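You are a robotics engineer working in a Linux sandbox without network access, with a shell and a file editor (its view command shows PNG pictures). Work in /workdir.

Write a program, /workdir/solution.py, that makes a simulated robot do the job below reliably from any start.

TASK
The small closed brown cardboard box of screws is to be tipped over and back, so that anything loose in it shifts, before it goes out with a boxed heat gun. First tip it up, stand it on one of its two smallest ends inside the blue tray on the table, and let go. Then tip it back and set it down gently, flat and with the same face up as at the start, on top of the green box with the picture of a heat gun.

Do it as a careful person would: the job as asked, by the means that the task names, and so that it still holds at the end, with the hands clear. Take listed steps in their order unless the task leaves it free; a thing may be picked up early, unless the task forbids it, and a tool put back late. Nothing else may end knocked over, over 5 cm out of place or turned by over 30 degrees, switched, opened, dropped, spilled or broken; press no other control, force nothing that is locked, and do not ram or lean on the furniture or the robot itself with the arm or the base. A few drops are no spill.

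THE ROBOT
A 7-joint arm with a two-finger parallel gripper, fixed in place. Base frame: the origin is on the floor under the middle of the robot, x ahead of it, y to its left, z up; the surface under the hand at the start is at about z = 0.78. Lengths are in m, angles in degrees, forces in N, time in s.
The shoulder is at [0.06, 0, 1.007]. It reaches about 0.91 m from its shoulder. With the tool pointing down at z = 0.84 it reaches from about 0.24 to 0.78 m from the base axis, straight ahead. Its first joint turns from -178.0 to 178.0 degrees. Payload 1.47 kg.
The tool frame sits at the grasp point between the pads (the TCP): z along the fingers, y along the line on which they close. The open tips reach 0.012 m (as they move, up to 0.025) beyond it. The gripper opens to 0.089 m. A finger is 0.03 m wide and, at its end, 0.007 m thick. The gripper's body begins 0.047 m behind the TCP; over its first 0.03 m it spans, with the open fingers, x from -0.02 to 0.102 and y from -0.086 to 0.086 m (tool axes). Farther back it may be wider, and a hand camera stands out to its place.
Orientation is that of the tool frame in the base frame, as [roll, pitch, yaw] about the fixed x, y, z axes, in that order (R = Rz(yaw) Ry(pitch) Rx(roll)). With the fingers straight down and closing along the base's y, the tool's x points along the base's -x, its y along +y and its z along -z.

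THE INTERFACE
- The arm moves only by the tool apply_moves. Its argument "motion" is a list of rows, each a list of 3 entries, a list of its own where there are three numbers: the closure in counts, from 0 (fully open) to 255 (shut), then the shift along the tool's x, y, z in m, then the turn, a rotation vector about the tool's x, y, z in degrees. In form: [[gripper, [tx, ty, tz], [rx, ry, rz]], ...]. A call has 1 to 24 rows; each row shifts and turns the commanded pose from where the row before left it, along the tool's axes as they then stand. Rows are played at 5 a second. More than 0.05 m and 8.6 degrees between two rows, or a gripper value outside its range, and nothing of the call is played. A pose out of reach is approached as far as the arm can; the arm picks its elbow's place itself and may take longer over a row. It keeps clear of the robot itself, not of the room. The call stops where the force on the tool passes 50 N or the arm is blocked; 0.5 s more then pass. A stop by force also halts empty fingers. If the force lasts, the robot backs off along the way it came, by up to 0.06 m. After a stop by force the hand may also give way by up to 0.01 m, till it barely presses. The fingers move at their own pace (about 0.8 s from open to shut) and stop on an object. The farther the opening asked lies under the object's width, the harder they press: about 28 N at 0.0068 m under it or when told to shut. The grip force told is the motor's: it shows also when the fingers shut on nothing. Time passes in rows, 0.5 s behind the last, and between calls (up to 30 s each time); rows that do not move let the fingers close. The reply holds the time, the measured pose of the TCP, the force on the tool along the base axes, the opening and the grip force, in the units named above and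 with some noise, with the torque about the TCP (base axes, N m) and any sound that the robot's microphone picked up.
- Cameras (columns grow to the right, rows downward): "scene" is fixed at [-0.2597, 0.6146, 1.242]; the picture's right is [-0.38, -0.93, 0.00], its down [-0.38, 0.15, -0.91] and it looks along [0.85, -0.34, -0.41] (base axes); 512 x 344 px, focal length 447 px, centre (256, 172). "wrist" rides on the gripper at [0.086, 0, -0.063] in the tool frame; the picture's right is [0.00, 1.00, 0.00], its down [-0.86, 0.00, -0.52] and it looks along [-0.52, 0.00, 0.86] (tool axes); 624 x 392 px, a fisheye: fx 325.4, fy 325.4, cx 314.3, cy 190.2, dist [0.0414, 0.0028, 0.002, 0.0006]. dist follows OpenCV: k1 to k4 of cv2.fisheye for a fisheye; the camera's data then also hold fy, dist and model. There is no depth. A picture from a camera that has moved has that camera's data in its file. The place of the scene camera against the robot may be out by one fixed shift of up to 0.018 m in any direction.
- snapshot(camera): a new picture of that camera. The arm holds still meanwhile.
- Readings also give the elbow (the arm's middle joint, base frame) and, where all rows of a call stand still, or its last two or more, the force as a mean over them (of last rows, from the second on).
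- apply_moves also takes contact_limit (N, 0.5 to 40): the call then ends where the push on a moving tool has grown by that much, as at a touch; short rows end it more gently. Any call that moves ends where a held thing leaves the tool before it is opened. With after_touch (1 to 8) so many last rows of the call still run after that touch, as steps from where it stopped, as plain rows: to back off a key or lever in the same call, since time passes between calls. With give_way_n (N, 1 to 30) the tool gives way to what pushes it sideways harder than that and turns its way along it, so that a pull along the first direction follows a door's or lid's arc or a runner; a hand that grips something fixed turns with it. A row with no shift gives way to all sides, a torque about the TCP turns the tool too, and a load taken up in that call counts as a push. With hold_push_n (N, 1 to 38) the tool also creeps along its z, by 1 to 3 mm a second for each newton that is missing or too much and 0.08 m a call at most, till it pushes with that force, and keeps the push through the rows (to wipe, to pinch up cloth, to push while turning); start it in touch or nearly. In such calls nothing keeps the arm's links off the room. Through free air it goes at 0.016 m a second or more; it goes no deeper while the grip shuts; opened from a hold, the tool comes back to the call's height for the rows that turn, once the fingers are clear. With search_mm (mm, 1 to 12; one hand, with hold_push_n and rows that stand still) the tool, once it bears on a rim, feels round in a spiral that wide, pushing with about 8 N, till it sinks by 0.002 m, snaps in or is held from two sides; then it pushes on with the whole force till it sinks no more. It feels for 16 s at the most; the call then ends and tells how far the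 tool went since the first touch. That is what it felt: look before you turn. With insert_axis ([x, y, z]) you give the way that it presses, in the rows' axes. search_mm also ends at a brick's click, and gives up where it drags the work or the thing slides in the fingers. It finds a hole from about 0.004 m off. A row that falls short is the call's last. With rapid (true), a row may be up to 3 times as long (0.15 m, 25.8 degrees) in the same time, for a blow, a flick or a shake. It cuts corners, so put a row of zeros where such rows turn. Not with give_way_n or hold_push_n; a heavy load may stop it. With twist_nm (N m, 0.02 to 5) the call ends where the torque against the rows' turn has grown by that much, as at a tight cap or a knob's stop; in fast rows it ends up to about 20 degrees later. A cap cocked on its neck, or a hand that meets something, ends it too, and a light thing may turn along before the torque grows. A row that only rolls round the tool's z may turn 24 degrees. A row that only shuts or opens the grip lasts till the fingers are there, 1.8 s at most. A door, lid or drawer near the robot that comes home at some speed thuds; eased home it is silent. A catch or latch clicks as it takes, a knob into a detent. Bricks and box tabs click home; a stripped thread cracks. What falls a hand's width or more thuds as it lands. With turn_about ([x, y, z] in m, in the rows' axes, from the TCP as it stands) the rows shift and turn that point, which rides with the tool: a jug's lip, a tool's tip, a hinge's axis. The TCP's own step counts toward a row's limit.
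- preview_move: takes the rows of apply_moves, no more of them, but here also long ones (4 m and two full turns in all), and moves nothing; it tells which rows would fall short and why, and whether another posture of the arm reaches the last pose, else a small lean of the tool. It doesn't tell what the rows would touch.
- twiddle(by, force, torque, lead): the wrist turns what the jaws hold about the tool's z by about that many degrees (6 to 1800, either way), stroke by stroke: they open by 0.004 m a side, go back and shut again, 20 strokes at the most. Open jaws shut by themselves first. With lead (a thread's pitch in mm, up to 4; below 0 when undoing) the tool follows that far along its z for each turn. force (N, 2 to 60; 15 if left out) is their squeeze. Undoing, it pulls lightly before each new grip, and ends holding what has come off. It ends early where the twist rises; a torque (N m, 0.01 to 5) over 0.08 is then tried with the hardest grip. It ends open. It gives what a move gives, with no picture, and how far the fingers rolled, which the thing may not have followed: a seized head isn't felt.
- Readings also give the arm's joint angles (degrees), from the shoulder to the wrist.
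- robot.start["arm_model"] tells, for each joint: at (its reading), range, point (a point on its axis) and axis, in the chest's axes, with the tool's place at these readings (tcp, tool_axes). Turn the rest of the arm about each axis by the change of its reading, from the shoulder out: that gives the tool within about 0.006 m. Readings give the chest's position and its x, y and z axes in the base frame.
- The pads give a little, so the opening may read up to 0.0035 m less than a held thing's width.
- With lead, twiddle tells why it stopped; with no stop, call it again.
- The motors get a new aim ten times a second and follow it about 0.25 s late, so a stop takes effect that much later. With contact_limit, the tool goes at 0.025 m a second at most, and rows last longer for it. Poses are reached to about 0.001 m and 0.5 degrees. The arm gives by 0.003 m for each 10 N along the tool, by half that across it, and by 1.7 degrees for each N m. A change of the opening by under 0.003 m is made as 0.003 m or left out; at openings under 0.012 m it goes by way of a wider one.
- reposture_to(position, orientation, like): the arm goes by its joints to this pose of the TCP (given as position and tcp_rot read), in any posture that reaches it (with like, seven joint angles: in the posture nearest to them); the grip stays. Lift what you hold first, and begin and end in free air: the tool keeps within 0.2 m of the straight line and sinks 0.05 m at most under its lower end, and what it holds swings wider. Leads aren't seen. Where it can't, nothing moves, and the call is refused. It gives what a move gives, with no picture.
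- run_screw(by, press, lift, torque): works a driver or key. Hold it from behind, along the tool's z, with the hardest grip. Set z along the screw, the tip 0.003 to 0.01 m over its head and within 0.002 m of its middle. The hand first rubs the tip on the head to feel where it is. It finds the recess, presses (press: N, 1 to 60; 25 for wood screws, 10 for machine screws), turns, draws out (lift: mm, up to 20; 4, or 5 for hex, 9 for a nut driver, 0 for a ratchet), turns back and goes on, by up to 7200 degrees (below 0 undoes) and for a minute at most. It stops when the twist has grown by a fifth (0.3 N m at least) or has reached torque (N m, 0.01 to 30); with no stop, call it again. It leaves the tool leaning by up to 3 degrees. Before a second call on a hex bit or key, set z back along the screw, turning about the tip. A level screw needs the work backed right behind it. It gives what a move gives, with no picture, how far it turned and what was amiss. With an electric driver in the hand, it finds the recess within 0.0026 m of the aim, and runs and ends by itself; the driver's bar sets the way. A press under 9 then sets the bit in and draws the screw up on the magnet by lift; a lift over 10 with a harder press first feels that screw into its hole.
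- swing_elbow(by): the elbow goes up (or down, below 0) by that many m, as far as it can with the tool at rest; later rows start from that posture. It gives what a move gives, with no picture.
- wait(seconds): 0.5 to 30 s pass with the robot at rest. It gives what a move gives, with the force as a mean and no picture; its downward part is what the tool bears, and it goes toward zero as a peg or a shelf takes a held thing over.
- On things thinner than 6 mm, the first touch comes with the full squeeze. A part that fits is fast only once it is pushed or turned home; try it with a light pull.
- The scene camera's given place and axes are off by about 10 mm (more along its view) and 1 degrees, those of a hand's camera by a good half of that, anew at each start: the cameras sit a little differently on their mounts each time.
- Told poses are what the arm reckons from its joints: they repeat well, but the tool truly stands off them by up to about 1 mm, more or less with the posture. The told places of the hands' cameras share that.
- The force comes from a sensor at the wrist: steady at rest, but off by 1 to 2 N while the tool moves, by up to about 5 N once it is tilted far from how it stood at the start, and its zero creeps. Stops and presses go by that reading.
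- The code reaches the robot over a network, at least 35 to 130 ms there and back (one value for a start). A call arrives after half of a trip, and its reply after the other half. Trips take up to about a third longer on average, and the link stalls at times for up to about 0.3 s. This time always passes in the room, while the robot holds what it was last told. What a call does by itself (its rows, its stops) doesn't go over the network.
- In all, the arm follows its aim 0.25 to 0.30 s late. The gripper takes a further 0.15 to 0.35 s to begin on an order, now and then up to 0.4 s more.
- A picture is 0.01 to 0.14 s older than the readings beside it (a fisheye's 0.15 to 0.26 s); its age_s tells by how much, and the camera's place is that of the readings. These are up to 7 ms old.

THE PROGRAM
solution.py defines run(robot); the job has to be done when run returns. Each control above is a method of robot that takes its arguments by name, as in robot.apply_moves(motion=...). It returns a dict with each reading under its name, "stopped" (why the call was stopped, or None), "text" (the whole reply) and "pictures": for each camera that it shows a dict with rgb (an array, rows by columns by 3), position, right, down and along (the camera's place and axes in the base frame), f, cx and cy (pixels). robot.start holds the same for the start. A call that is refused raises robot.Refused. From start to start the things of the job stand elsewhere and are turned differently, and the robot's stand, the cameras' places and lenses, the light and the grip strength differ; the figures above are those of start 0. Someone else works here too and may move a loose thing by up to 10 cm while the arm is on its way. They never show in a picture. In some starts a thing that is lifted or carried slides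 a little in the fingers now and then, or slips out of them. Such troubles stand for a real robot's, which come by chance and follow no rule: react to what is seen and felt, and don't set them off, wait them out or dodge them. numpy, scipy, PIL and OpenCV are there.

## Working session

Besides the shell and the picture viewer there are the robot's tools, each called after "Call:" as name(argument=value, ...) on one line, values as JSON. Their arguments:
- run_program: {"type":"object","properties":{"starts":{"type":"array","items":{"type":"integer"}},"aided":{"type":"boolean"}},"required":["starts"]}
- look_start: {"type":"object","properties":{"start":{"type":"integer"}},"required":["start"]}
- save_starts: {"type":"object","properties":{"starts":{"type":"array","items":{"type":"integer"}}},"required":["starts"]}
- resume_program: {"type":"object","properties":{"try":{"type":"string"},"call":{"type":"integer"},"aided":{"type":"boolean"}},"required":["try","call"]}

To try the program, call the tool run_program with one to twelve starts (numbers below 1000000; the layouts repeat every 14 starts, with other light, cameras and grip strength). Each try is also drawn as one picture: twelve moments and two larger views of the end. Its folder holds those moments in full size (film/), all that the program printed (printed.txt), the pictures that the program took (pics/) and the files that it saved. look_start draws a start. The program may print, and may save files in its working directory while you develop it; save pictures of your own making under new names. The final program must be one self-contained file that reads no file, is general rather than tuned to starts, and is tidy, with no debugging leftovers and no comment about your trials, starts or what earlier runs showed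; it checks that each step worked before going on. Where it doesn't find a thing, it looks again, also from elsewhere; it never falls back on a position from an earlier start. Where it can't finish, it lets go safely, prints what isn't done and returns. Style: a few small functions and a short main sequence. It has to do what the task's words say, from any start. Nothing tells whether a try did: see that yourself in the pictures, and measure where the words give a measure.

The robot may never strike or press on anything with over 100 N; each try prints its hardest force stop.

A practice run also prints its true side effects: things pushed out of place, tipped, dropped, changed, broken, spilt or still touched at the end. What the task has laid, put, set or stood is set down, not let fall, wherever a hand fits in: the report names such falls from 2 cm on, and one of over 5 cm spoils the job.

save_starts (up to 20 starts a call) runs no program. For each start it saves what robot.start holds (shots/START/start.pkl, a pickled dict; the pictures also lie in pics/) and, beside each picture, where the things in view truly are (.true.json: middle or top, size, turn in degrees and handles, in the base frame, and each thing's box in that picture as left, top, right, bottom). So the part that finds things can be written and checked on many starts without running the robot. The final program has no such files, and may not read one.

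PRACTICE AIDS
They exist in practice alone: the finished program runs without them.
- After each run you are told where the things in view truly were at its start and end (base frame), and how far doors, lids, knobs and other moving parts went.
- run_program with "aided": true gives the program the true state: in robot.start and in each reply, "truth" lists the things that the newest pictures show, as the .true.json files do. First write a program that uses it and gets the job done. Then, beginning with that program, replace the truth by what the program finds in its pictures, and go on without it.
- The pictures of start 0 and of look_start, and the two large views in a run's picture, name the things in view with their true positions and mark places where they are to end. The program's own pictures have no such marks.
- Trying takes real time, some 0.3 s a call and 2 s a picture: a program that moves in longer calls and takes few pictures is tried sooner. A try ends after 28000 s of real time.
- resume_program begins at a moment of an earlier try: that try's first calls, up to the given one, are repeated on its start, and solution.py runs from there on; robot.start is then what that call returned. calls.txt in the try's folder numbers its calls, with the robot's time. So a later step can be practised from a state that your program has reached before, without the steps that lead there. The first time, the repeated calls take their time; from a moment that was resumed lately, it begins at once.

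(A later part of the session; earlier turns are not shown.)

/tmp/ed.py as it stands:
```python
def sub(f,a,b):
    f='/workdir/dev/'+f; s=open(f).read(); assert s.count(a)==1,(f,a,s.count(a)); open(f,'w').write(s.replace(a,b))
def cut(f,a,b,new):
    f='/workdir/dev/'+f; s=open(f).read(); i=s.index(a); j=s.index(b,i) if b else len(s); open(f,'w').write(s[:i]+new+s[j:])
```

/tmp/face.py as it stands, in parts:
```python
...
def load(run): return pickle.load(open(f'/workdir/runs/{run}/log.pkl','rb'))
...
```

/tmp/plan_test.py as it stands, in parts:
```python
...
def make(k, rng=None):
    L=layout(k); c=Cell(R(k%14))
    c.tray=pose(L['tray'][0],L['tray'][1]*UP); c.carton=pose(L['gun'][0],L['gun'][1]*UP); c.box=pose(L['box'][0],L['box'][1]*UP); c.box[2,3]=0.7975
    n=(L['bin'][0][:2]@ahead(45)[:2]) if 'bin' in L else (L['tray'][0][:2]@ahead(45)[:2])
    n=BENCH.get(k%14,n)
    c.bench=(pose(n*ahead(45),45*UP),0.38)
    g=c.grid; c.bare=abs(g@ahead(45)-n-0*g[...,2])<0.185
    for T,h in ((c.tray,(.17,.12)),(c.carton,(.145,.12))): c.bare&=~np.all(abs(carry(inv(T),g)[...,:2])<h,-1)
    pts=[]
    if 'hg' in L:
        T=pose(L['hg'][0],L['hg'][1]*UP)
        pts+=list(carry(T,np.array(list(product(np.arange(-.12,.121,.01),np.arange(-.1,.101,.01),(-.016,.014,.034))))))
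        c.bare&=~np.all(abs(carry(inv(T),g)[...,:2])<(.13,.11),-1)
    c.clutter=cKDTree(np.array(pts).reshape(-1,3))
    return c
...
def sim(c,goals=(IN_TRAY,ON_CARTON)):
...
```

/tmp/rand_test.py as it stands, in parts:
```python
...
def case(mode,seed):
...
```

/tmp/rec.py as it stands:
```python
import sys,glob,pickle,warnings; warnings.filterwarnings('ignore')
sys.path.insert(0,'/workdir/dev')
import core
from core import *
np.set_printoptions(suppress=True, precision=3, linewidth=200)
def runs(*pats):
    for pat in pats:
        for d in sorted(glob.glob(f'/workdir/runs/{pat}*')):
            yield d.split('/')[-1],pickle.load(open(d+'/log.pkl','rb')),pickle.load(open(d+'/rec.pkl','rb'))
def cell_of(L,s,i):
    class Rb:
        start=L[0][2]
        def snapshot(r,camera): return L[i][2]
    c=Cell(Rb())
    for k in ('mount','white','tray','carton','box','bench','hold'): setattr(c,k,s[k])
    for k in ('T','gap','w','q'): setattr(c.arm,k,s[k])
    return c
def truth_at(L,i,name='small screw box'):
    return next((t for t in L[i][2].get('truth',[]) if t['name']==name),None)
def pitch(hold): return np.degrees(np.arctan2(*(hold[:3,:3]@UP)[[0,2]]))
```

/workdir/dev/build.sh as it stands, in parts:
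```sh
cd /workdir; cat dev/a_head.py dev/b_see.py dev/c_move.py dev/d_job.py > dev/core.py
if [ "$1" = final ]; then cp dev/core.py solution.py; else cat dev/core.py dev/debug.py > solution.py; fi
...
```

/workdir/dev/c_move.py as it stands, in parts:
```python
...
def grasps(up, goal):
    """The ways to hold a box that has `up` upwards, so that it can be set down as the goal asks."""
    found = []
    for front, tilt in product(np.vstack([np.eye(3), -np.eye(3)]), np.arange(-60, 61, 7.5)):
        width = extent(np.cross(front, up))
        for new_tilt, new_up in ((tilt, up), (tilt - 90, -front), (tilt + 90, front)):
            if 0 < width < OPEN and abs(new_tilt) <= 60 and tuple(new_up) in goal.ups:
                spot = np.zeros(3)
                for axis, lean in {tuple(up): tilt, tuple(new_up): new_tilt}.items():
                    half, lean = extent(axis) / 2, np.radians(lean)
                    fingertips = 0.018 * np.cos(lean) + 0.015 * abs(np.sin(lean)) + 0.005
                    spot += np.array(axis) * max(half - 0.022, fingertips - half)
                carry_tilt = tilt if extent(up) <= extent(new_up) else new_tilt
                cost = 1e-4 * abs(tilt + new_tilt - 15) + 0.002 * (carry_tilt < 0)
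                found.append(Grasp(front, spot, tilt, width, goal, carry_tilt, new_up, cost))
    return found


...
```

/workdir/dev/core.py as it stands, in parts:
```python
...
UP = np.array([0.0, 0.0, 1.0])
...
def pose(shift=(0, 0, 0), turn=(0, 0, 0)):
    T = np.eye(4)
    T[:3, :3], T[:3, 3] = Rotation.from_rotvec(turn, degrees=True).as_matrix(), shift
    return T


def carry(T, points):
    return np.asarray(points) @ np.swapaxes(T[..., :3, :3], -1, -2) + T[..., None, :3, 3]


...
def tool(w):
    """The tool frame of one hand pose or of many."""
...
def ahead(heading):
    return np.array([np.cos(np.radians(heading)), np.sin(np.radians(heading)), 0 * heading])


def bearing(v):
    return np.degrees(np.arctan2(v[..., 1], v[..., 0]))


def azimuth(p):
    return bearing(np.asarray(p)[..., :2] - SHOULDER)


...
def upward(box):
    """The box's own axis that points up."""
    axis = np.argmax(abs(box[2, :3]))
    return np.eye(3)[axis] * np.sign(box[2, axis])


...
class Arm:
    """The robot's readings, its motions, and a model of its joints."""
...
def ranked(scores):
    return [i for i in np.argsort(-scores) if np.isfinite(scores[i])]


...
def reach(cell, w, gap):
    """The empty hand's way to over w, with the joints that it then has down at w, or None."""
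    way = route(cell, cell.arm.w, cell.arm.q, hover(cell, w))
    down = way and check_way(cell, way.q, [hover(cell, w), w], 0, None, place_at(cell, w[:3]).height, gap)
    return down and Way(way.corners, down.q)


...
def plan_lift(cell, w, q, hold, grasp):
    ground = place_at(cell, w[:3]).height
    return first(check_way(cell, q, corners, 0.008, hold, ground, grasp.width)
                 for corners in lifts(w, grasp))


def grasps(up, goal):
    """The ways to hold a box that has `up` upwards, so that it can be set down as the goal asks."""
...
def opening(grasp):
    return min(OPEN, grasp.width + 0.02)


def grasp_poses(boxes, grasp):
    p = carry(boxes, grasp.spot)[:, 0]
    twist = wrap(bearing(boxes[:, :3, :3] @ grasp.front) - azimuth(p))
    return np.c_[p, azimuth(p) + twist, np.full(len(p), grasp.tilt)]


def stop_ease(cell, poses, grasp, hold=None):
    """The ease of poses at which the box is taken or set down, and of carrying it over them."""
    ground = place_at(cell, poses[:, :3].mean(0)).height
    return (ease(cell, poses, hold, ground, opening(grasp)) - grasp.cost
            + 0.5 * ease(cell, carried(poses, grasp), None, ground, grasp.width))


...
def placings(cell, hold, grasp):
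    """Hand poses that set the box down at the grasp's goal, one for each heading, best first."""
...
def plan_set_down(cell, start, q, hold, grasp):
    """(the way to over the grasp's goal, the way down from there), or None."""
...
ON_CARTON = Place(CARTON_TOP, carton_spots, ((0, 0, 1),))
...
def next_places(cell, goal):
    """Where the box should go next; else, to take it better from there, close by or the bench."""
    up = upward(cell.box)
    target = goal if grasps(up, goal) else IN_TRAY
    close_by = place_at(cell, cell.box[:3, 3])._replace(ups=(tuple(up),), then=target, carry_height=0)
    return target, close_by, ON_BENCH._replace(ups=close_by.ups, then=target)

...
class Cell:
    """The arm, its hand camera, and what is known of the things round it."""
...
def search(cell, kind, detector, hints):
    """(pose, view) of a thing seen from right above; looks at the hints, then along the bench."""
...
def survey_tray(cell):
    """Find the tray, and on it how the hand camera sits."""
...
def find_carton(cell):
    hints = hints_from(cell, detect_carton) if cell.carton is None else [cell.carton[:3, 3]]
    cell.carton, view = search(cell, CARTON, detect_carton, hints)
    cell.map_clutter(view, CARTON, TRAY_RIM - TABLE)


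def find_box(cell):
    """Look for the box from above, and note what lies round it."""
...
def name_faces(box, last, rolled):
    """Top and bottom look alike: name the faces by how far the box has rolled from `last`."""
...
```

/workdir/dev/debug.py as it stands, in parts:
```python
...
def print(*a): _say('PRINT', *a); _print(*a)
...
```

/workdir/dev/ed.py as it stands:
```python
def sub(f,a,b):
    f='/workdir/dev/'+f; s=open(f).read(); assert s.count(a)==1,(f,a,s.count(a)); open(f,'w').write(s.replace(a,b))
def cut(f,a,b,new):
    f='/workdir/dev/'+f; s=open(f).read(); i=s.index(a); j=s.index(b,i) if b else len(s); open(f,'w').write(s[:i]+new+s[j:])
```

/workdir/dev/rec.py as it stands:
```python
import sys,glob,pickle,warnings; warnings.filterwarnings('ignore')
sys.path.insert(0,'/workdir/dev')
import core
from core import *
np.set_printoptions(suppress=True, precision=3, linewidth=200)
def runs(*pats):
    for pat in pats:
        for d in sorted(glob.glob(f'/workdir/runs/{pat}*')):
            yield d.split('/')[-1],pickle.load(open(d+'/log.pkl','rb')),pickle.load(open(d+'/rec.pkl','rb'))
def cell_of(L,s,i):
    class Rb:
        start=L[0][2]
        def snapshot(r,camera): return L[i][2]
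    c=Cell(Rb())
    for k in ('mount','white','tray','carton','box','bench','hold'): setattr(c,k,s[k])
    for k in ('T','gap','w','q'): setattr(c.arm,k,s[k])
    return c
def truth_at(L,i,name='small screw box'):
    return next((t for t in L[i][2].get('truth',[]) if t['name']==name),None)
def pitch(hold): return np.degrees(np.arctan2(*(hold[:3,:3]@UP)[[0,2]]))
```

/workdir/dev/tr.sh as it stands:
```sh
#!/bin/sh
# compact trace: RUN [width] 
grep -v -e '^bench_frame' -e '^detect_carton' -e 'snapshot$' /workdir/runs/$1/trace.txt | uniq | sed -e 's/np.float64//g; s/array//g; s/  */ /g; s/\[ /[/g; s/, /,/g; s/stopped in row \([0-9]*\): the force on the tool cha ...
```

View /workdir/dev/v.png

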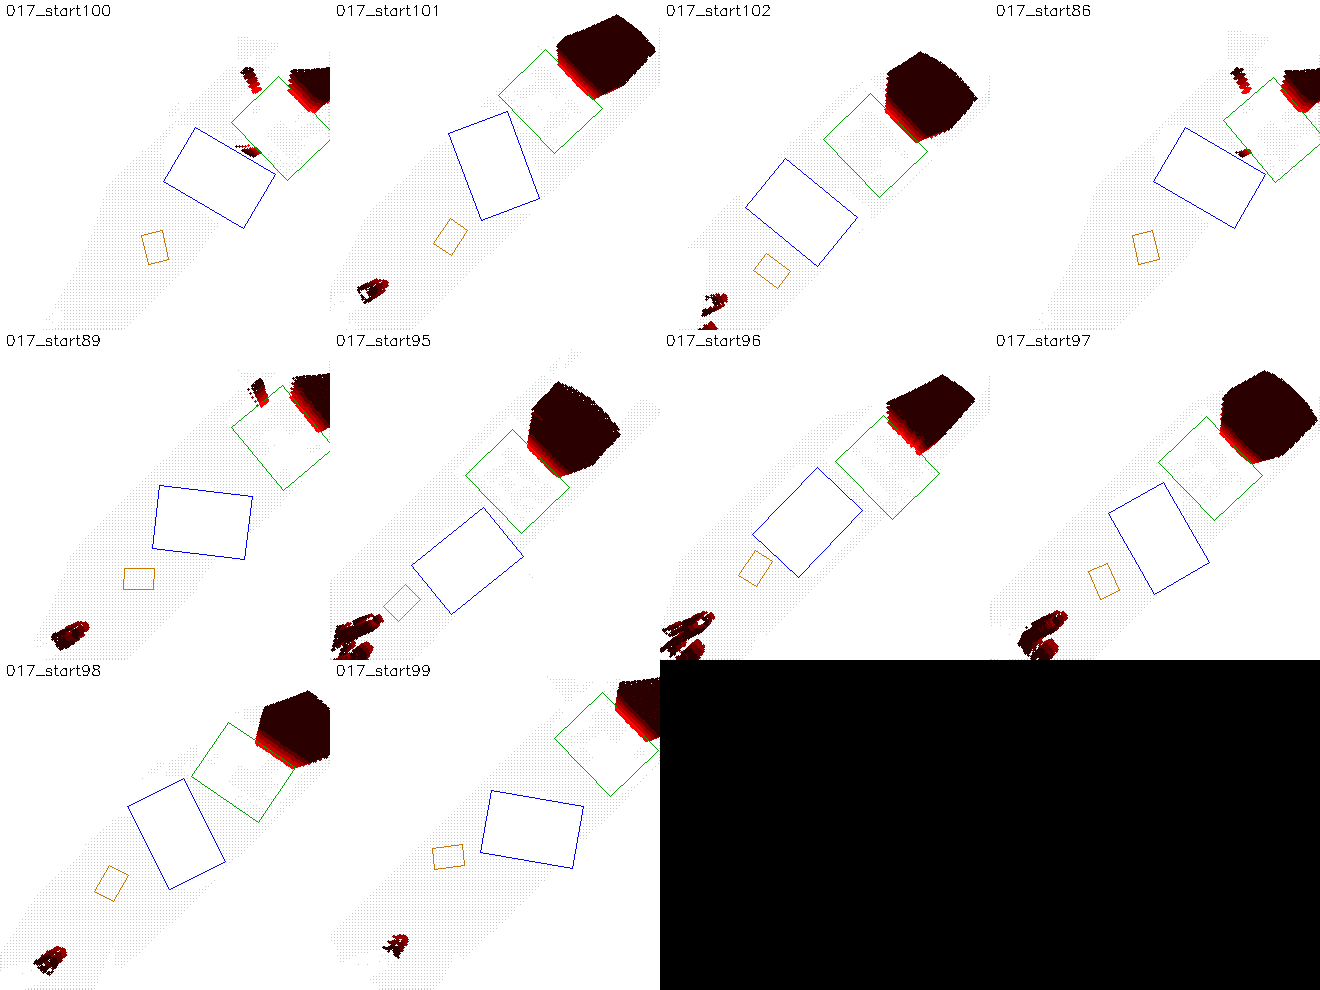

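```bash
cd /workdir/dev; export OMP_NUM_THREADS=1; sed -n 40,80p plan_test.py; cat truth.py | head -40; sh tr.sh 017_start93 150 | head -16; python3 - <<'EOF'
from rec import *
for run,L,R in runs('017_start93','017_start94'):
    class Rb:
        start=L[0][2]; i=0
        class Refused(Exception): pass
        def __getattr__(s,n):
            def call(**k):
                s.i+=1; assert L[s.i][0]==n,(run,s.i,n); return L[s.i][2]
            return call
    rb=Rb(); c=Cell(rb); f=Arm.follow
    def spy(s,steps,**k):
        r=f(s,steps,**k)
        if not r: print(run,rb.i,steps[-1],s.w)
        return r
    Arm.follow=spy
    try: survey_tray(c); find_carton(c); find_box(c)
    except Exception as e: print(repr(e))
    Arm.follow=f
EOF
```

```text
                w=grasp_poses(c.box[None],g)[0]; hold=inv(tool(w))@c.box; way=reach(c,w,opening(g)); lift=plan_lift(c,w,way.q,hold,g)
                over,down=plan_set_down(c,lift.corners[-1],lift.q,hold,g); b0=c.box
                e=down.corners[-1]; c.box=tool(raised(e,-LIFT))@hold; c.arm.w=hover(c,raised(e,-LIFT)); c.arm.q=c.arm.joints(down.q,[c.arm.w]*3)[0][-1]
                log.append('%s(%+.0f>%+.0f d%.2f z%.2f tw%+.0f>%+.0f f%.0f)'%('T' if g.goal is places[0] else 'R' if g.goal is places[1] else 'B',g.tilt,e[4],norm(b0[:2,3]-c.box[:2,3]),over.corners[:,2].max(),w[3]-azimuth(w),e[3]-azimuth(e),1000*clearance(c,w[None],None,place_at(c,w[:3]).height,opening(g)).min()))
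                if g.goal is goal: break
                continue
            press=plan_drag(c,places[1])
            if not press: return False,log
            cs=press[1]; c.box=tool(cs[-1])@inv(tool(cs[0]))@c.box; look(c)
            log.append('D(%.2f %+.0f)'%(norm(cs[1,:2]-cs[0,:2]),cs[0,4]))
        else: return False,log
    return True,log
if __name__=='__main__':
    for k in range(14):
        c=make(k); t=time.time(); ok,log=sim(c); print(k,ok,'%.1fs'%(time.time()-t),' '.join(log),flush=True)
import pickle, json, glob, numpy as np
def shot(s): return pickle.load(open(f'/workdir/shots/{s}/start.pkl','rb'))
_c={}
def layout(s):
    s%=14
    if s in _c: return _c[s]
    out={}
    for k in range(s,60,14):
        for f in glob.glob(f'/workdir/shots/{k}/pics/*.true.json'):
            for t in json.load(open(f))['things']:
                if t['name']=='small screw box': out['box']=(np.array(t['centre']),t['yaw'])
                if t['name']=='sample heat gun box': out['gun']=(np.array(t['centre']),t['yaw'])
                if t['name']=='heat gun': out['hg']=(np.array(t['centre']),t['yaw'])
    for k in range(s,60,14):
        for f in glob.glob(f'/workdir/shots/{k}/pics/*.true.json'):
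            for t in json.load(open(f))['things']:
                if t['name']=='parts tray':
                    c=np.array(t.get('centre') or t['top'])
                    if c[1]>out['gun'][0][1]: c[2]=.84; out['tray']=(c,t['yaw'])
                    else: out['bin']=(c,t['yaw'])
    _c[s]=out; return out
 #1 5 2.0 [0.4322,0.0778,1.1199] [179.9,0.0,-180.0]  0.0888 0.0 
 truth [0.228,0.438,0.797] -137.0 0 in tool [0.204 0.36 0.324]
 #2 repos 0 4.9 [0.3658,0.2259,1.1205] [-179.9,-10.1,66.4]  0.0888 0.0 
 #3 9 7.3 [0.5422,0.2761,1.0795] [179.9,-30.9,91.7]  0.0888 0.1 
 truth [0.228,0.438,0.797] -137.0 0 in tool [0.002 -0.31 0.33 ]
 #5 19 12.0 [0.4702,0.3634,1.0795] [-179.9,-30.9,-20.5]  0.0888 0.0 
 truth [0.228,0.438,0.797] -137.0 0 in tool [-0.362 0.015 0.112]
calibrate () -> (T([0.0005 -0.005 0.0038] rv[0. -0.1 0. ]),T([0.5448 0.3407 0.84 ] rv[0. 0. 141.6])) 0.2s
 #7 15 16.4 [0.2395,0.417,1.0799] [179.8,-31.0,66.8]  0.0888 0.0 
 truth [0.228,0.438,0.797] -137.0 0 in tool [-0.133 -0.02 0.25 ]
 #9 20 21.4 [0.6281,0.0699,1.0802] [-180.0,-31.0,7.0]  0.0888 0.0 
 truth [0.228,0.438,0.797] -137.0 0 in tool [-0.448 -0.414 0.061]
search (heat gun box) -> (T([0.6948 0.0764 0.82 ] rv[0. 0. -136.]),.) 0.7s
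 #11 20 28.1 [0.1998,0.3656,1.0796] [179.9,-30.8,69.0]  0.0888 0.0 
 truth [0.228,0.438,0.797] -137.0 0 in tool [-0.078 -0. 0.283]
search  -> (T([0.2287 0.44 0.7975] rv[0. 0. 43.4]),.) 0.4s
017_start93 9 [ 0.638  0.077  1.08   7.609 31.   ] [ 0.628  0.07   1.08   7.    31.   ]
Trouble('the arm was stopped on its way')
017_start94 9 [ 0.619  0.078  1.08   7.951 31.   ] [ 0.628  0.087  1.079  8.6   31.3  ]
Trouble('the arm was stopped on its way')
```

```bash
cd /workdir/dev; export OMP_NUM_THREADS=1; python3 - <<'EOF'
from ed import *
sub('plan_test.py','''    c.clutter=cKDTree''','''    b=L.get('bin')
    if b is None: b=(L['gun'][0]+0.3*ahead(-43),-43)
    T=pose((*b[0][:2],0.84),b[1]*UP)
    pts+=list(carry(T,np.array(list(product(np.arange(-.185,.156,.01),np.arange(-.105,.106,.01),(-.04,-.015,.01,.035,.06))))))
    c.bare&=~np.all(abs(carry(inv(T),g)[...,:2])<(.16,.11),-1)
    c.clutter=cKDTree''')
EOF
python3 plan_test.py; timeout 500 python3 rand_test.py tray 0 120
```

```text
0 True 1.1s T(+38>-53 d0.30 z0.96 tw+86>+31 f25) T(-38>+53 d0.30 z0.96 tw+31>+31 f20)
1 True 4.0s R(+8>+7 d0.10 z0.83 tw+36>-27 f25) T(+52>-38 d0.32 z0.96 tw-28>-91 f25) T(-38>+52 d0.40 z0.96 tw-91>-31 f19)
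2 True 1.3s T(+52>-38 d0.28 z0.96 tw-60>-107 f25) T(-38>+52 d0.31 z0.96 tw-107>-77 f20)
3 True 0.7s T(+30>-60 d0.21 z0.96 tw-106>-65 f25) T(-38>+52 d0.35 z0.96 tw-65>-31 f18)
4 True 1.2s T(+52>-38 d0.19 z0.96 tw-31>-48 f18) T(-30>+60 d0.33 z0.96 tw-48>-49 f22)
5 True 1.0s T(-30>+60 d0.24 z0.96 tw+15>+71 f22) T(-38>+52 d0.43 z0.96 tw-109>-31 f14)
6 True 4.3s R(+0>+0 d0.10 z0.83 tw+50>+29 f17) T(+52>-38 d0.37 z0.96 tw+31>+96 f25) T(-30>+60 d0.21 z0.96 tw+96>+30 f22)
7 True 4.7s R(-8>-7 d0.06 z0.83 tw+48>-29 f25) T(+52>-38 d0.21 z0.96 tw-30>-138 f25) T(-30>+60 d0.37 z0.96 tw-138>-78 f18)
8 True 1.1s T(+52>-38 d0.31 z0.96 tw-64>-46 f25) T(-30>+60 d0.32 z0.96 tw-46>-29 f22)
9 True 0.9s T(+45>-45 d0.26 z0.96 tw-119>-81 f25) T(-30>+60 d0.40 z0.96 tw-81>-45 f14)
10 True 1.3s T(+52>-38 d0.28 z0.96 tw-79>-33 f25) T(-38>+53 d0.37 z0.96 tw-33>-31 f18)
11 True 4.4s R(+0>+0 d0.05 z0.83 tw+50>-44 f25) T(+52>-38 d0.27 z0.96 tw-46>-75 f25) T(-38>+52 d0.32 z0.96 tw-75>-31 f20)
12 True 4.4s R(-15>-15 d0.08 z0.84 tw+73>+151 f25) T(+52>-37 d0.29 z0.96 tw-30>-59 f25) T(-30>+60 d0.31 z0.96 tw-59>-32 f21)
13 True 1.3s T(+52>-38 d0.21 z0.96 tw-54>-61 f25) T(-30>+60 d0.31 z0.96 tw-61>-47 f22)
7 True up [-0. -0. -1.] [-0.05 -0.04 -0.04] 2 4s D(0.04 +15) R(+15>+15 d0.03 z0.84 tw+19>+42 f8) T(+30>-60 d0.08 z0.96 tw+45>-33 f7) R(+8>+7 d0.08 z0.89 tw-124>+57 f21)
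9 False up [-1. -0. -0.] [-0.06  0.02 -0.02] 1 4s R(+22>+23 d0.07 z0.86 tw+20>-44 f7) T(+30>-60 d0.07 z0.96 tw-46>+95 f15)
22 True up [-0. -0. -1.] [ 0.08  0.01 -0.04] 1 4s D(0.08 +15) R(-15>-15 d0.04 z0.84 tw-1>-46 f13) T(-30>+60 d0.06 z0.96 tw-44>-45 f7) R(+15>+15 d0.05 z0.89 tw+46>+45 f29)
23 True up [-0. -0. -1.] [-0.02 -0.02 -0.04] 2 7s R(+30>+30 d0.07 z0.84 tw-112>-71 f17) T(+45>-45 d0.06 z0.96 tw-73>-75 f6) R(+8>+7 d0.02 z0.89 tw-76>-105 f18) B(+8>+8 d0.30 z1.01 tw-15>+3 f34)
34 True up [-0. -0. -1.] [-0.09 -0.   -0.04] 1 8s D(0.04 +15) R(+22>+22 d0.05 z0.84 tw-13>+16 f6) B(+22>+22 d0.27 z0.96 tw+16>-28 f17) T(+52>-38 d0.24 z0.96 tw-29>-91 f25)
46 True up [-1. -0. -0.] [ 0.1  -0.   -0.02] 1 9s D(0.06 +0) R(+8>+7 d0.07 z0.86 tw+54>-1 f16) B(+8>+8 d0.23 z0.96 tw-1>-26 f15) T(+52>-38 d0.20 z0.96 tw-28>-48 f27)
55 True up [-0. -0. -1.] [-0.04  0.02 -0.04] 1 4s D(0.04 +30) R(-22>-23 d0.04 z0.84 tw+77>+122 f18) T(+30>-60 d0.06 z0.96 tw-61>-64 f7) R(+15>+15 d0.06 z0.89 tw+25>+32 f29)
62 True up [-1. -0. -0.] [ 0.04  0.06 -0.02] 1 8s D(0.06 +15) R(+8>+7 d0.06 z0.86 tw+55>+59 f19) T(+30>-60 d0.04 z0.96 tw+61>-92 f14) R(+8>+7 d0.05 z0.89 tw-3>-30 f5)
67 True up [-0. -0. -1.] [-0.1   0.   -0.04] 1 4s D(0.08 +15) R(-22>-23 d0.09 z1.01 tw-37>+106 f13) T(+30>-60 d0.08 z0.96 tw-77>+67 f7) R(+8>+8 d0.09 z0.89 tw+68>+147 f18)
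70 True up [0. 0. 1.] [ 0.06 -0.03 -0.04] 2 6s D(0.02 +30) R(-15>-15 d0.09 z0.84 tw-136>-151 f16) B(+22>+23 d0.23 z0.96 tw+29>-36 f16) T(+52>-38 d0.23 z0.96 tw-38>-49 f25)
79 True up [-0. -0. -1.] [ 0.    0.02 -0.04] 1 4s D(0.04 +30) R(-22>-23 d0.08 z0.84 tw-169>-110 f16) T(-30>+60 d0.08 z0.96 tw-107>-73 f7) R(+15>+15 d0.06 z0.89 tw+18>-3 f31)
80 True up [-0. -0. -1.] [ 0.02 -0.05 -0.04] 1 4s D(0.06 +0) R(+8>+7 d0.02 z0.84 tw+8>+42 f7) T(+30>-60 d0.07 z0.96 tw+45>+49 f7) R(+15>+15 d0.07 z0.89 tw-40>+56 f30)
81 True up [-0. -0. -1.] [-0.08 -0.02 -0.04] 1 4s D(0.04 +0) R(+15>+15 d0.05 z0.84 tw+35>+31 f12) T(+30>-60 d0.08 z0.96 tw+33>+67 f7) R(+8>+8 d0.09 z0.89 tw+68>+147 f18)
83 True up [-0. -0. -1.] [-0.    0.01 -0.04] 1 4s D(0.04 -15) R(-22>-23 d0.03 z0.84 tw+83>+122 f16) T(+30>-60 d0.06 z0.96 tw-61>-64 f7) R(+15>+15 d0.06 z0.89 tw+25>+32 f29)
84 True up [-1. -0. -0.] [-0.07 -0.02 -0.02] 1 9s R(-8>-7 d0.05 z0.86 tw+167>+166 f6) B(+15>+15 d0.27 z0.96 tw-14>-27 f21) T(+52>-37 d0.23 z0.96 tw-28>-33 f27) R(+0>-0 d0.00 z0.89 tw-34>-139 f17)
97 True up [-1. -0. -0.] [-0.02  0.   -0.02] 1 12s R(+15>+15 d0.03 z0.86 tw-124>-27 f10) B(+15>+15 d0.26 z0.96 tw-27>-27 f14) T(+52>-38 d0.21 z0.96 tw-28>-48 f27) R(+15>+15 d0.03 z0.89 tw+41>+58 f31)
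104 True up [-1. -0. -0.] [-0.11  0.01 -0.02] 1 8s D(0.08 +30) R(+30>+30 d0.03 z0.86 tw-21>+30 f14) T(+30>-60 d0.06 z0.96 tw+31>-92 f16) R(+8>+7 d0.05 z0.89 tw-3>-30 f5)
107 True up [-0. -0. -1.] [-0.01  0.   -0.04] 1 7s R(+15>+15 d0.05 z0.84 tw+51>-71 f11) T(+45>-45 d0.06 z0.96 tw-73>-75 f6) R(+8>+7 d0.02 z0.89 tw-76>-105 f18) B(+8>+7 d0.30 z1.01 tw-15>+3 f34)
118 True up [-1. -0. -0.] [-0.09  0.02 -0.02] 1 6s D(0.04 +30) R(+30>+30 d0.04 z0.86 tw-28>+30 f14) T(+30>-60 d0.06 z0.96 tw+31>-109 f16) R(+8>+7 d0.11 z0.89 tw-20>-85 f28)
tray {'RT': 9, 'T': 19, 'DRTT': 15, 'RTT': 10, 'TT': 10, 'RTRT': 12, 'DRTRT': 9, 'RT!': 1, 'TRT': 2, 'RTRBT': 2, 'DT': 10, 'DRBTRT': 1, 'DRT': 3, 'DBTT': 1, 'DRBTT': 2, 'BTRT': 1, 'DRTRBT': 2, 'DTT': 4, 'RRT': 1, 'BTT': 2, 'RBTRT': 1, 'RBTRBT': 1, 'DRBT': 1, 'RBT': 1}
```

```bash
cd /workdir/dev; export OMP_NUM_THREADS=1; cat > case9.py <<'EOF'
from rand_test import *
for seed in map(int,sys.argv[2:]):
    c,goals=case(sys.argv[1],seed); ok,log=sim(c,goals); print(seed,ok,*log,sep='\n  ')
    if ok: continue
    print('tray',c.tray[:3,3],bearing(c.tray[:3,0]),'box',c.box[:3,3],bearing(c.box[:3,2]),upward(c.box))
    for goal in next_places(c,ON_CARTON):
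      ch=grasps(upward(c.box),goal); poses=[grasp_poses(c.box[None],g) for g in ch]; sc=np.hstack([stop_ease(c,w,g) for w,g in zip(poses,ch)])
      print(goal.spots.__name__)
      for i in ranked(sc)[:8]:
        w,g=poses[i][0],ch[i]; hold=inv(tool(w))@c.box; way=reach(c,w,opening(g)); lift=way and plan_lift(c,w,way.q,hold,g); plan=lift and plan_set_down(c,lift.corners[-1],lift.q,hold,g)
        print('  %.3f'%sc[i],w,'tw %.0f'%(w[3]-azimuth(w)),g.carry_tilt,bool(way),bool(lift),bool(plan),len(placings(c,hold,g)))
EOF
python3 case9.py tray 9 23 107
```

```text
9
  False
  R(+22>+23 d0.07 z0.86 tw+20>-44 f7)
  T(+30>-60 d0.07 z0.96 tw-46>+95 f15)
tray [0.543 0.34  0.84 ] -39.0 box [0.571 0.279 0.834] 35.14300734014129 [-0. -1. -0.]
carton_spots
tray_spots
  0.025 [ 0.571  0.279  0.862 35.143  7.5  ] tw 7 7.5 False False False 8
  0.025 [ 0.571  0.279  0.862 35.143 15.   ] tw 7 15.0 False False False 8
  0.023 [ 0.571  0.279  0.862 35.143 22.5  ] tw 7 22.5 False False False 7
  0.020 [ 0.571  0.279  0.862 35.143  0.   ] tw 7 0.0 False False False 9
  0.017 [  0.571   0.279   0.862 -54.857   7.5  ] tw -83 7.5 False False False 9
  0.017 [  0.571   0.279   0.862 -54.857  15.   ] tw -83 15.0 False False False 8
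  0.016 [  0.571   0.279   0.862 -54.857  22.5  ] tw -83 22.5 False False False 7
  0.015 [  0.571   0.279   0.862 -54.857  30.   ] tw -83 30.0 False False False 4
bench_spots
  0.025 [ 0.571  0.279  0.862 35.143  7.5  ] tw 7 7.5 False False False 23
  0.025 [ 0.571  0.279  0.862 35.143 15.   ] tw 7 15.0 False False False 23
  0.023 [ 0.571  0.279  0.862 35.143 22.5  ] tw 7 22.5 False False False 23
  0.019 [ 0.571  0.279  0.862 35.143  0.   ] tw 7 0.0 False False False 23
  0.016 [  0.571   0.279   0.862 -54.857   7.5  ] tw -83 7.5 False False False 23
  0.016 [  0.571   0.279   0.862 -54.857  15.   ] tw -83 15.0 False False False 23
  0.015 [  0.571   0.279   0.862 -54.857  22.5  ] tw -83 22.5 False False False 23
  0.015 [  0.571   0.279   0.862 -54.857  30.   ] tw -83 30.0 False False False 23
23
  True
  R(+30>+30 d0.07 z0.84 tw-112>-71 f17)
  T(+45>-45 d0.06 z0.96 tw-73>-75 f6)
  R(+8>+7 d0.02 z0.89 tw-76>-105 f18)
  B(+8>+8 d0.30 z1.01 tw-15>+3 f34)
  T(-38>+53 d0.58 z0.96 tw+92>+47 f57)
107
  True
  R(+15>+15 d0.05 z0.84 tw+51>-71 f11)
  T(+45>-45 d0.06 z0.96 tw-73>-75 f6)
  R(+8>+7 d0.02 z0.89 tw-76>-105 f18)
  B(+8>+7 d0.30 z1.01 tw-15>+3 f34)
  T(-38>+52 d0.58 z0.96 tw+92>+31 f57)
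```

```bash
cd /workdir/dev; export OMP_NUM_THREADS=1; cp c_move.py /tmp/c_move.bak; python3 - <<'EOF'
from ed import *
sub('c_move.py','0.002 * (carry_tilt < 0)','2e-4 * max(0, -carry_tilt)')
EOF
sh build.sh; python3 plan_test.py; timeout 520 python3 rand_test.py tray 0 120 | tail -1
```

```text
1097 dev/core.py
0 True 1.3s T(+38>-53 d0.30 z0.96 tw+86>+31 f25) T(-38>+53 d0.30 z0.96 tw+31>+31 f20)
1 True 4.1s R(+8>+7 d0.10 z0.83 tw+36>-27 f25) T(+52>-38 d0.32 z0.96 tw-28>-91 f25) T(-38>+52 d0.40 z0.96 tw-91>-31 f19)
2 True 1.4s T(+52>-38 d0.28 z0.96 tw-60>-107 f25) T(-38>+52 d0.31 z0.96 tw-107>-77 f20)
3 True 0.7s T(+30>-60 d0.21 z0.96 tw-106>-65 f25) T(-38>+52 d0.35 z0.96 tw-65>-31 f18)
4 True 1.2s T(+52>-38 d0.19 z0.96 tw-31>-48 f18) T(-30>+60 d0.33 z0.96 tw-48>-49 f22)
5 True 1.0s T(-30>+60 d0.24 z0.96 tw+15>+71 f22) T(-38>+52 d0.43 z0.96 tw-109>-31 f14)
6 True 4.3s R(+0>+0 d0.10 z0.83 tw+50>+29 f17) T(+52>-38 d0.37 z0.96 tw+31>+96 f25) T(-30>+60 d0.21 z0.96 tw+96>+30 f22)
7 True 4.7s R(-8>-7 d0.06 z0.83 tw+48>-29 f25) T(+52>-38 d0.21 z0.96 tw-30>-138 f25) T(-30>+60 d0.37 z0.96 tw-138>-78 f18)
8 True 1.2s T(+52>-38 d0.31 z0.96 tw-64>-46 f25) T(-30>+60 d0.32 z0.96 tw-46>-29 f22)
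9 True 0.9s T(+45>-45 d0.26 z0.96 tw-119>-81 f25) T(-30>+60 d0.40 z0.96 tw-81>-45 f14)
10 True 1.3s T(+52>-38 d0.28 z0.96 tw-79>-33 f25) T(-38>+53 d0.37 z0.96 tw-33>-31 f18)
11 True 4.4s R(+0>+0 d0.05 z0.83 tw+50>-44 f25) T(+52>-38 d0.27 z0.96 tw-46>-75 f25) T(-38>+52 d0.32 z0.96 tw-75>-31 f20)
12 True 4.6s R(-8>-7 d0.08 z0.83 tw+73>+152 f21) T(+52>-38 d0.28 z0.96 tw-30>-59 f25) T(-30>+60 d0.31 z0.96 tw-59>-32 f21)
13 True 1.3s T(+52>-38 d0.21 z0.96 tw-54>-61 f25) T(-30>+60 d0.31 z0.96 tw-61>-47 f22)
tray {'RT': 10, 'T': 19, 'DRTT': 14, 'RTT': 9, 'TT': 10, 'RTRT': 14, 'DRTRT': 12, 'RT!': 1, 'TRT': 2, 'DT': 10, 'DRBTRT': 1, 'DRT': 3, 'DBTT': 1, 'RTRBT': 1, 'DRBTT': 1, 'BTRT': 1, 'DTT': 3, 'RRT': 1, 'BTT': 2, 'DRTRBT': 1, 'RBTRT': 1, 'RBTRBT': 1, 'DRBT': 1, 'DTBDT': 1}
```

```bash
cd /workdir/dev; export OMP_NUM_THREADS=1; cat > fall_test2.py <<'EOF'
from rec import *
import re
F=pickle.load(open('/tmp/falls.pkl','rb'))
for f in F:
    p=f['prev']; T=pose(p['position']); T[:3,:3]=Rotation.from_euler('xyz',p['tcp_rot'],degrees=True).as_matrix(); Ts=[T]
    for _,s,r in f['call']['motion']: Ts.append(Ts[-1]@pose(s,r))
    Ts=np.array(Ts); D=inv(f['a']['T'])@Ts
    miss=np.hypot(norm(D[:,:3,3],axis=1)/0.008,Rotation.from_matrix(D[:,:3,:3]).magnitude()/np.radians(1.5))
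    row=int(re.search(r"(?<=row )\d+|$", f['reply']['stopped'] or "")[0] or 0)
    last=Ts[max(0,np.argmin(miss)-2,row-3)]@f['a']['hold']
    new=name_faces(f['found'],last,True); ft=np.degrees(np.arccos(np.clip(new[2,2],-1,1))); d=1000*norm(last[:2,3]-new[:2,3])
    same=np.allclose(new[:3,2],f['found'][:3,2],atol=0.01)
    if not same or d>20 or abs(ft-f['after']['tilt'])>45: print(f['run'],f['i'],'row',row,'of',len(Ts)-1,'lasttilt %.0f'%np.degrees(np.arccos(last[2,2])),'moved %.0f'%d,'true',f['after']['tilt'],'judged %.0f'%ft,'' if same else 'CHANGED')
EOF
python3 fall_test2.py
```

```text
012_start4 19 row 8 of 9 lasttilt 0 moved 30 true 90 judged 90 
013_start12 70 row 7 of 14 lasttilt 50 moved 30 true 0 judged 0 
013_start4 60 row 12 of 13 lasttilt 55 moved 23 true 0 judged 0 
014_start61 38 row 7 of 10 lasttilt 10 moved 87 true 180 judged 180 
014_start70 110 row 9 of 15 lasttilt 118 moved 24 true 180 judged 180 
014_start70 129 row 10 of 22 lasttilt 170 moved 82 true 0 judged 0 
015_start76 35 row 11 of 13 lasttilt 0 moved 45 true 180 judged 180 
015_start76 79 row 11 of 14 lasttilt 180 moved 96 true 0 judged 0 
015_start76 115 row 4 of 5 lasttilt 0 moved 32 true 0 judged 0 
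016_start76 46 row 13 of 13 lasttilt 0 moved 22 true 0 judged 0 
016_start84 66 row 10 of 13 lasttilt 65 moved 29 true 0 judged 0 
016_start85 96 row 10 of 14 lasttilt 70 moved 36 true 0 judged 0 
017_start86 55 row 13 of 13 lasttilt 45 moved 24 true 0 judged 0 
017_start89 55 row 8 of 10 lasttilt 180 moved 7 true 0 judged 180 
017_start93 33 row 6 of 11 lasttilt 0 moved 107 true 90 judged 90 
017_start93 61 row 11 of 17 lasttilt 90 moved 221 true 90 judged 90 CHANGED
017_start93 75 row 10 of 11 lasttilt 90 moved 56 true 90 judged 90 
017_start93 95 row 5 of 14 lasttilt 90 moved 30 true 90 judged 90 
017_start94 41 row 8 of 9 lasttilt 0 moved 91 true 180 judged 180 
017_start94 138 row 5 of 18 lasttilt 90 moved 29 true 0 judged 180 CHANGED
017_start97 25 row 8 of 10 lasttilt 0 moved 86 true 180 judged 180 
```

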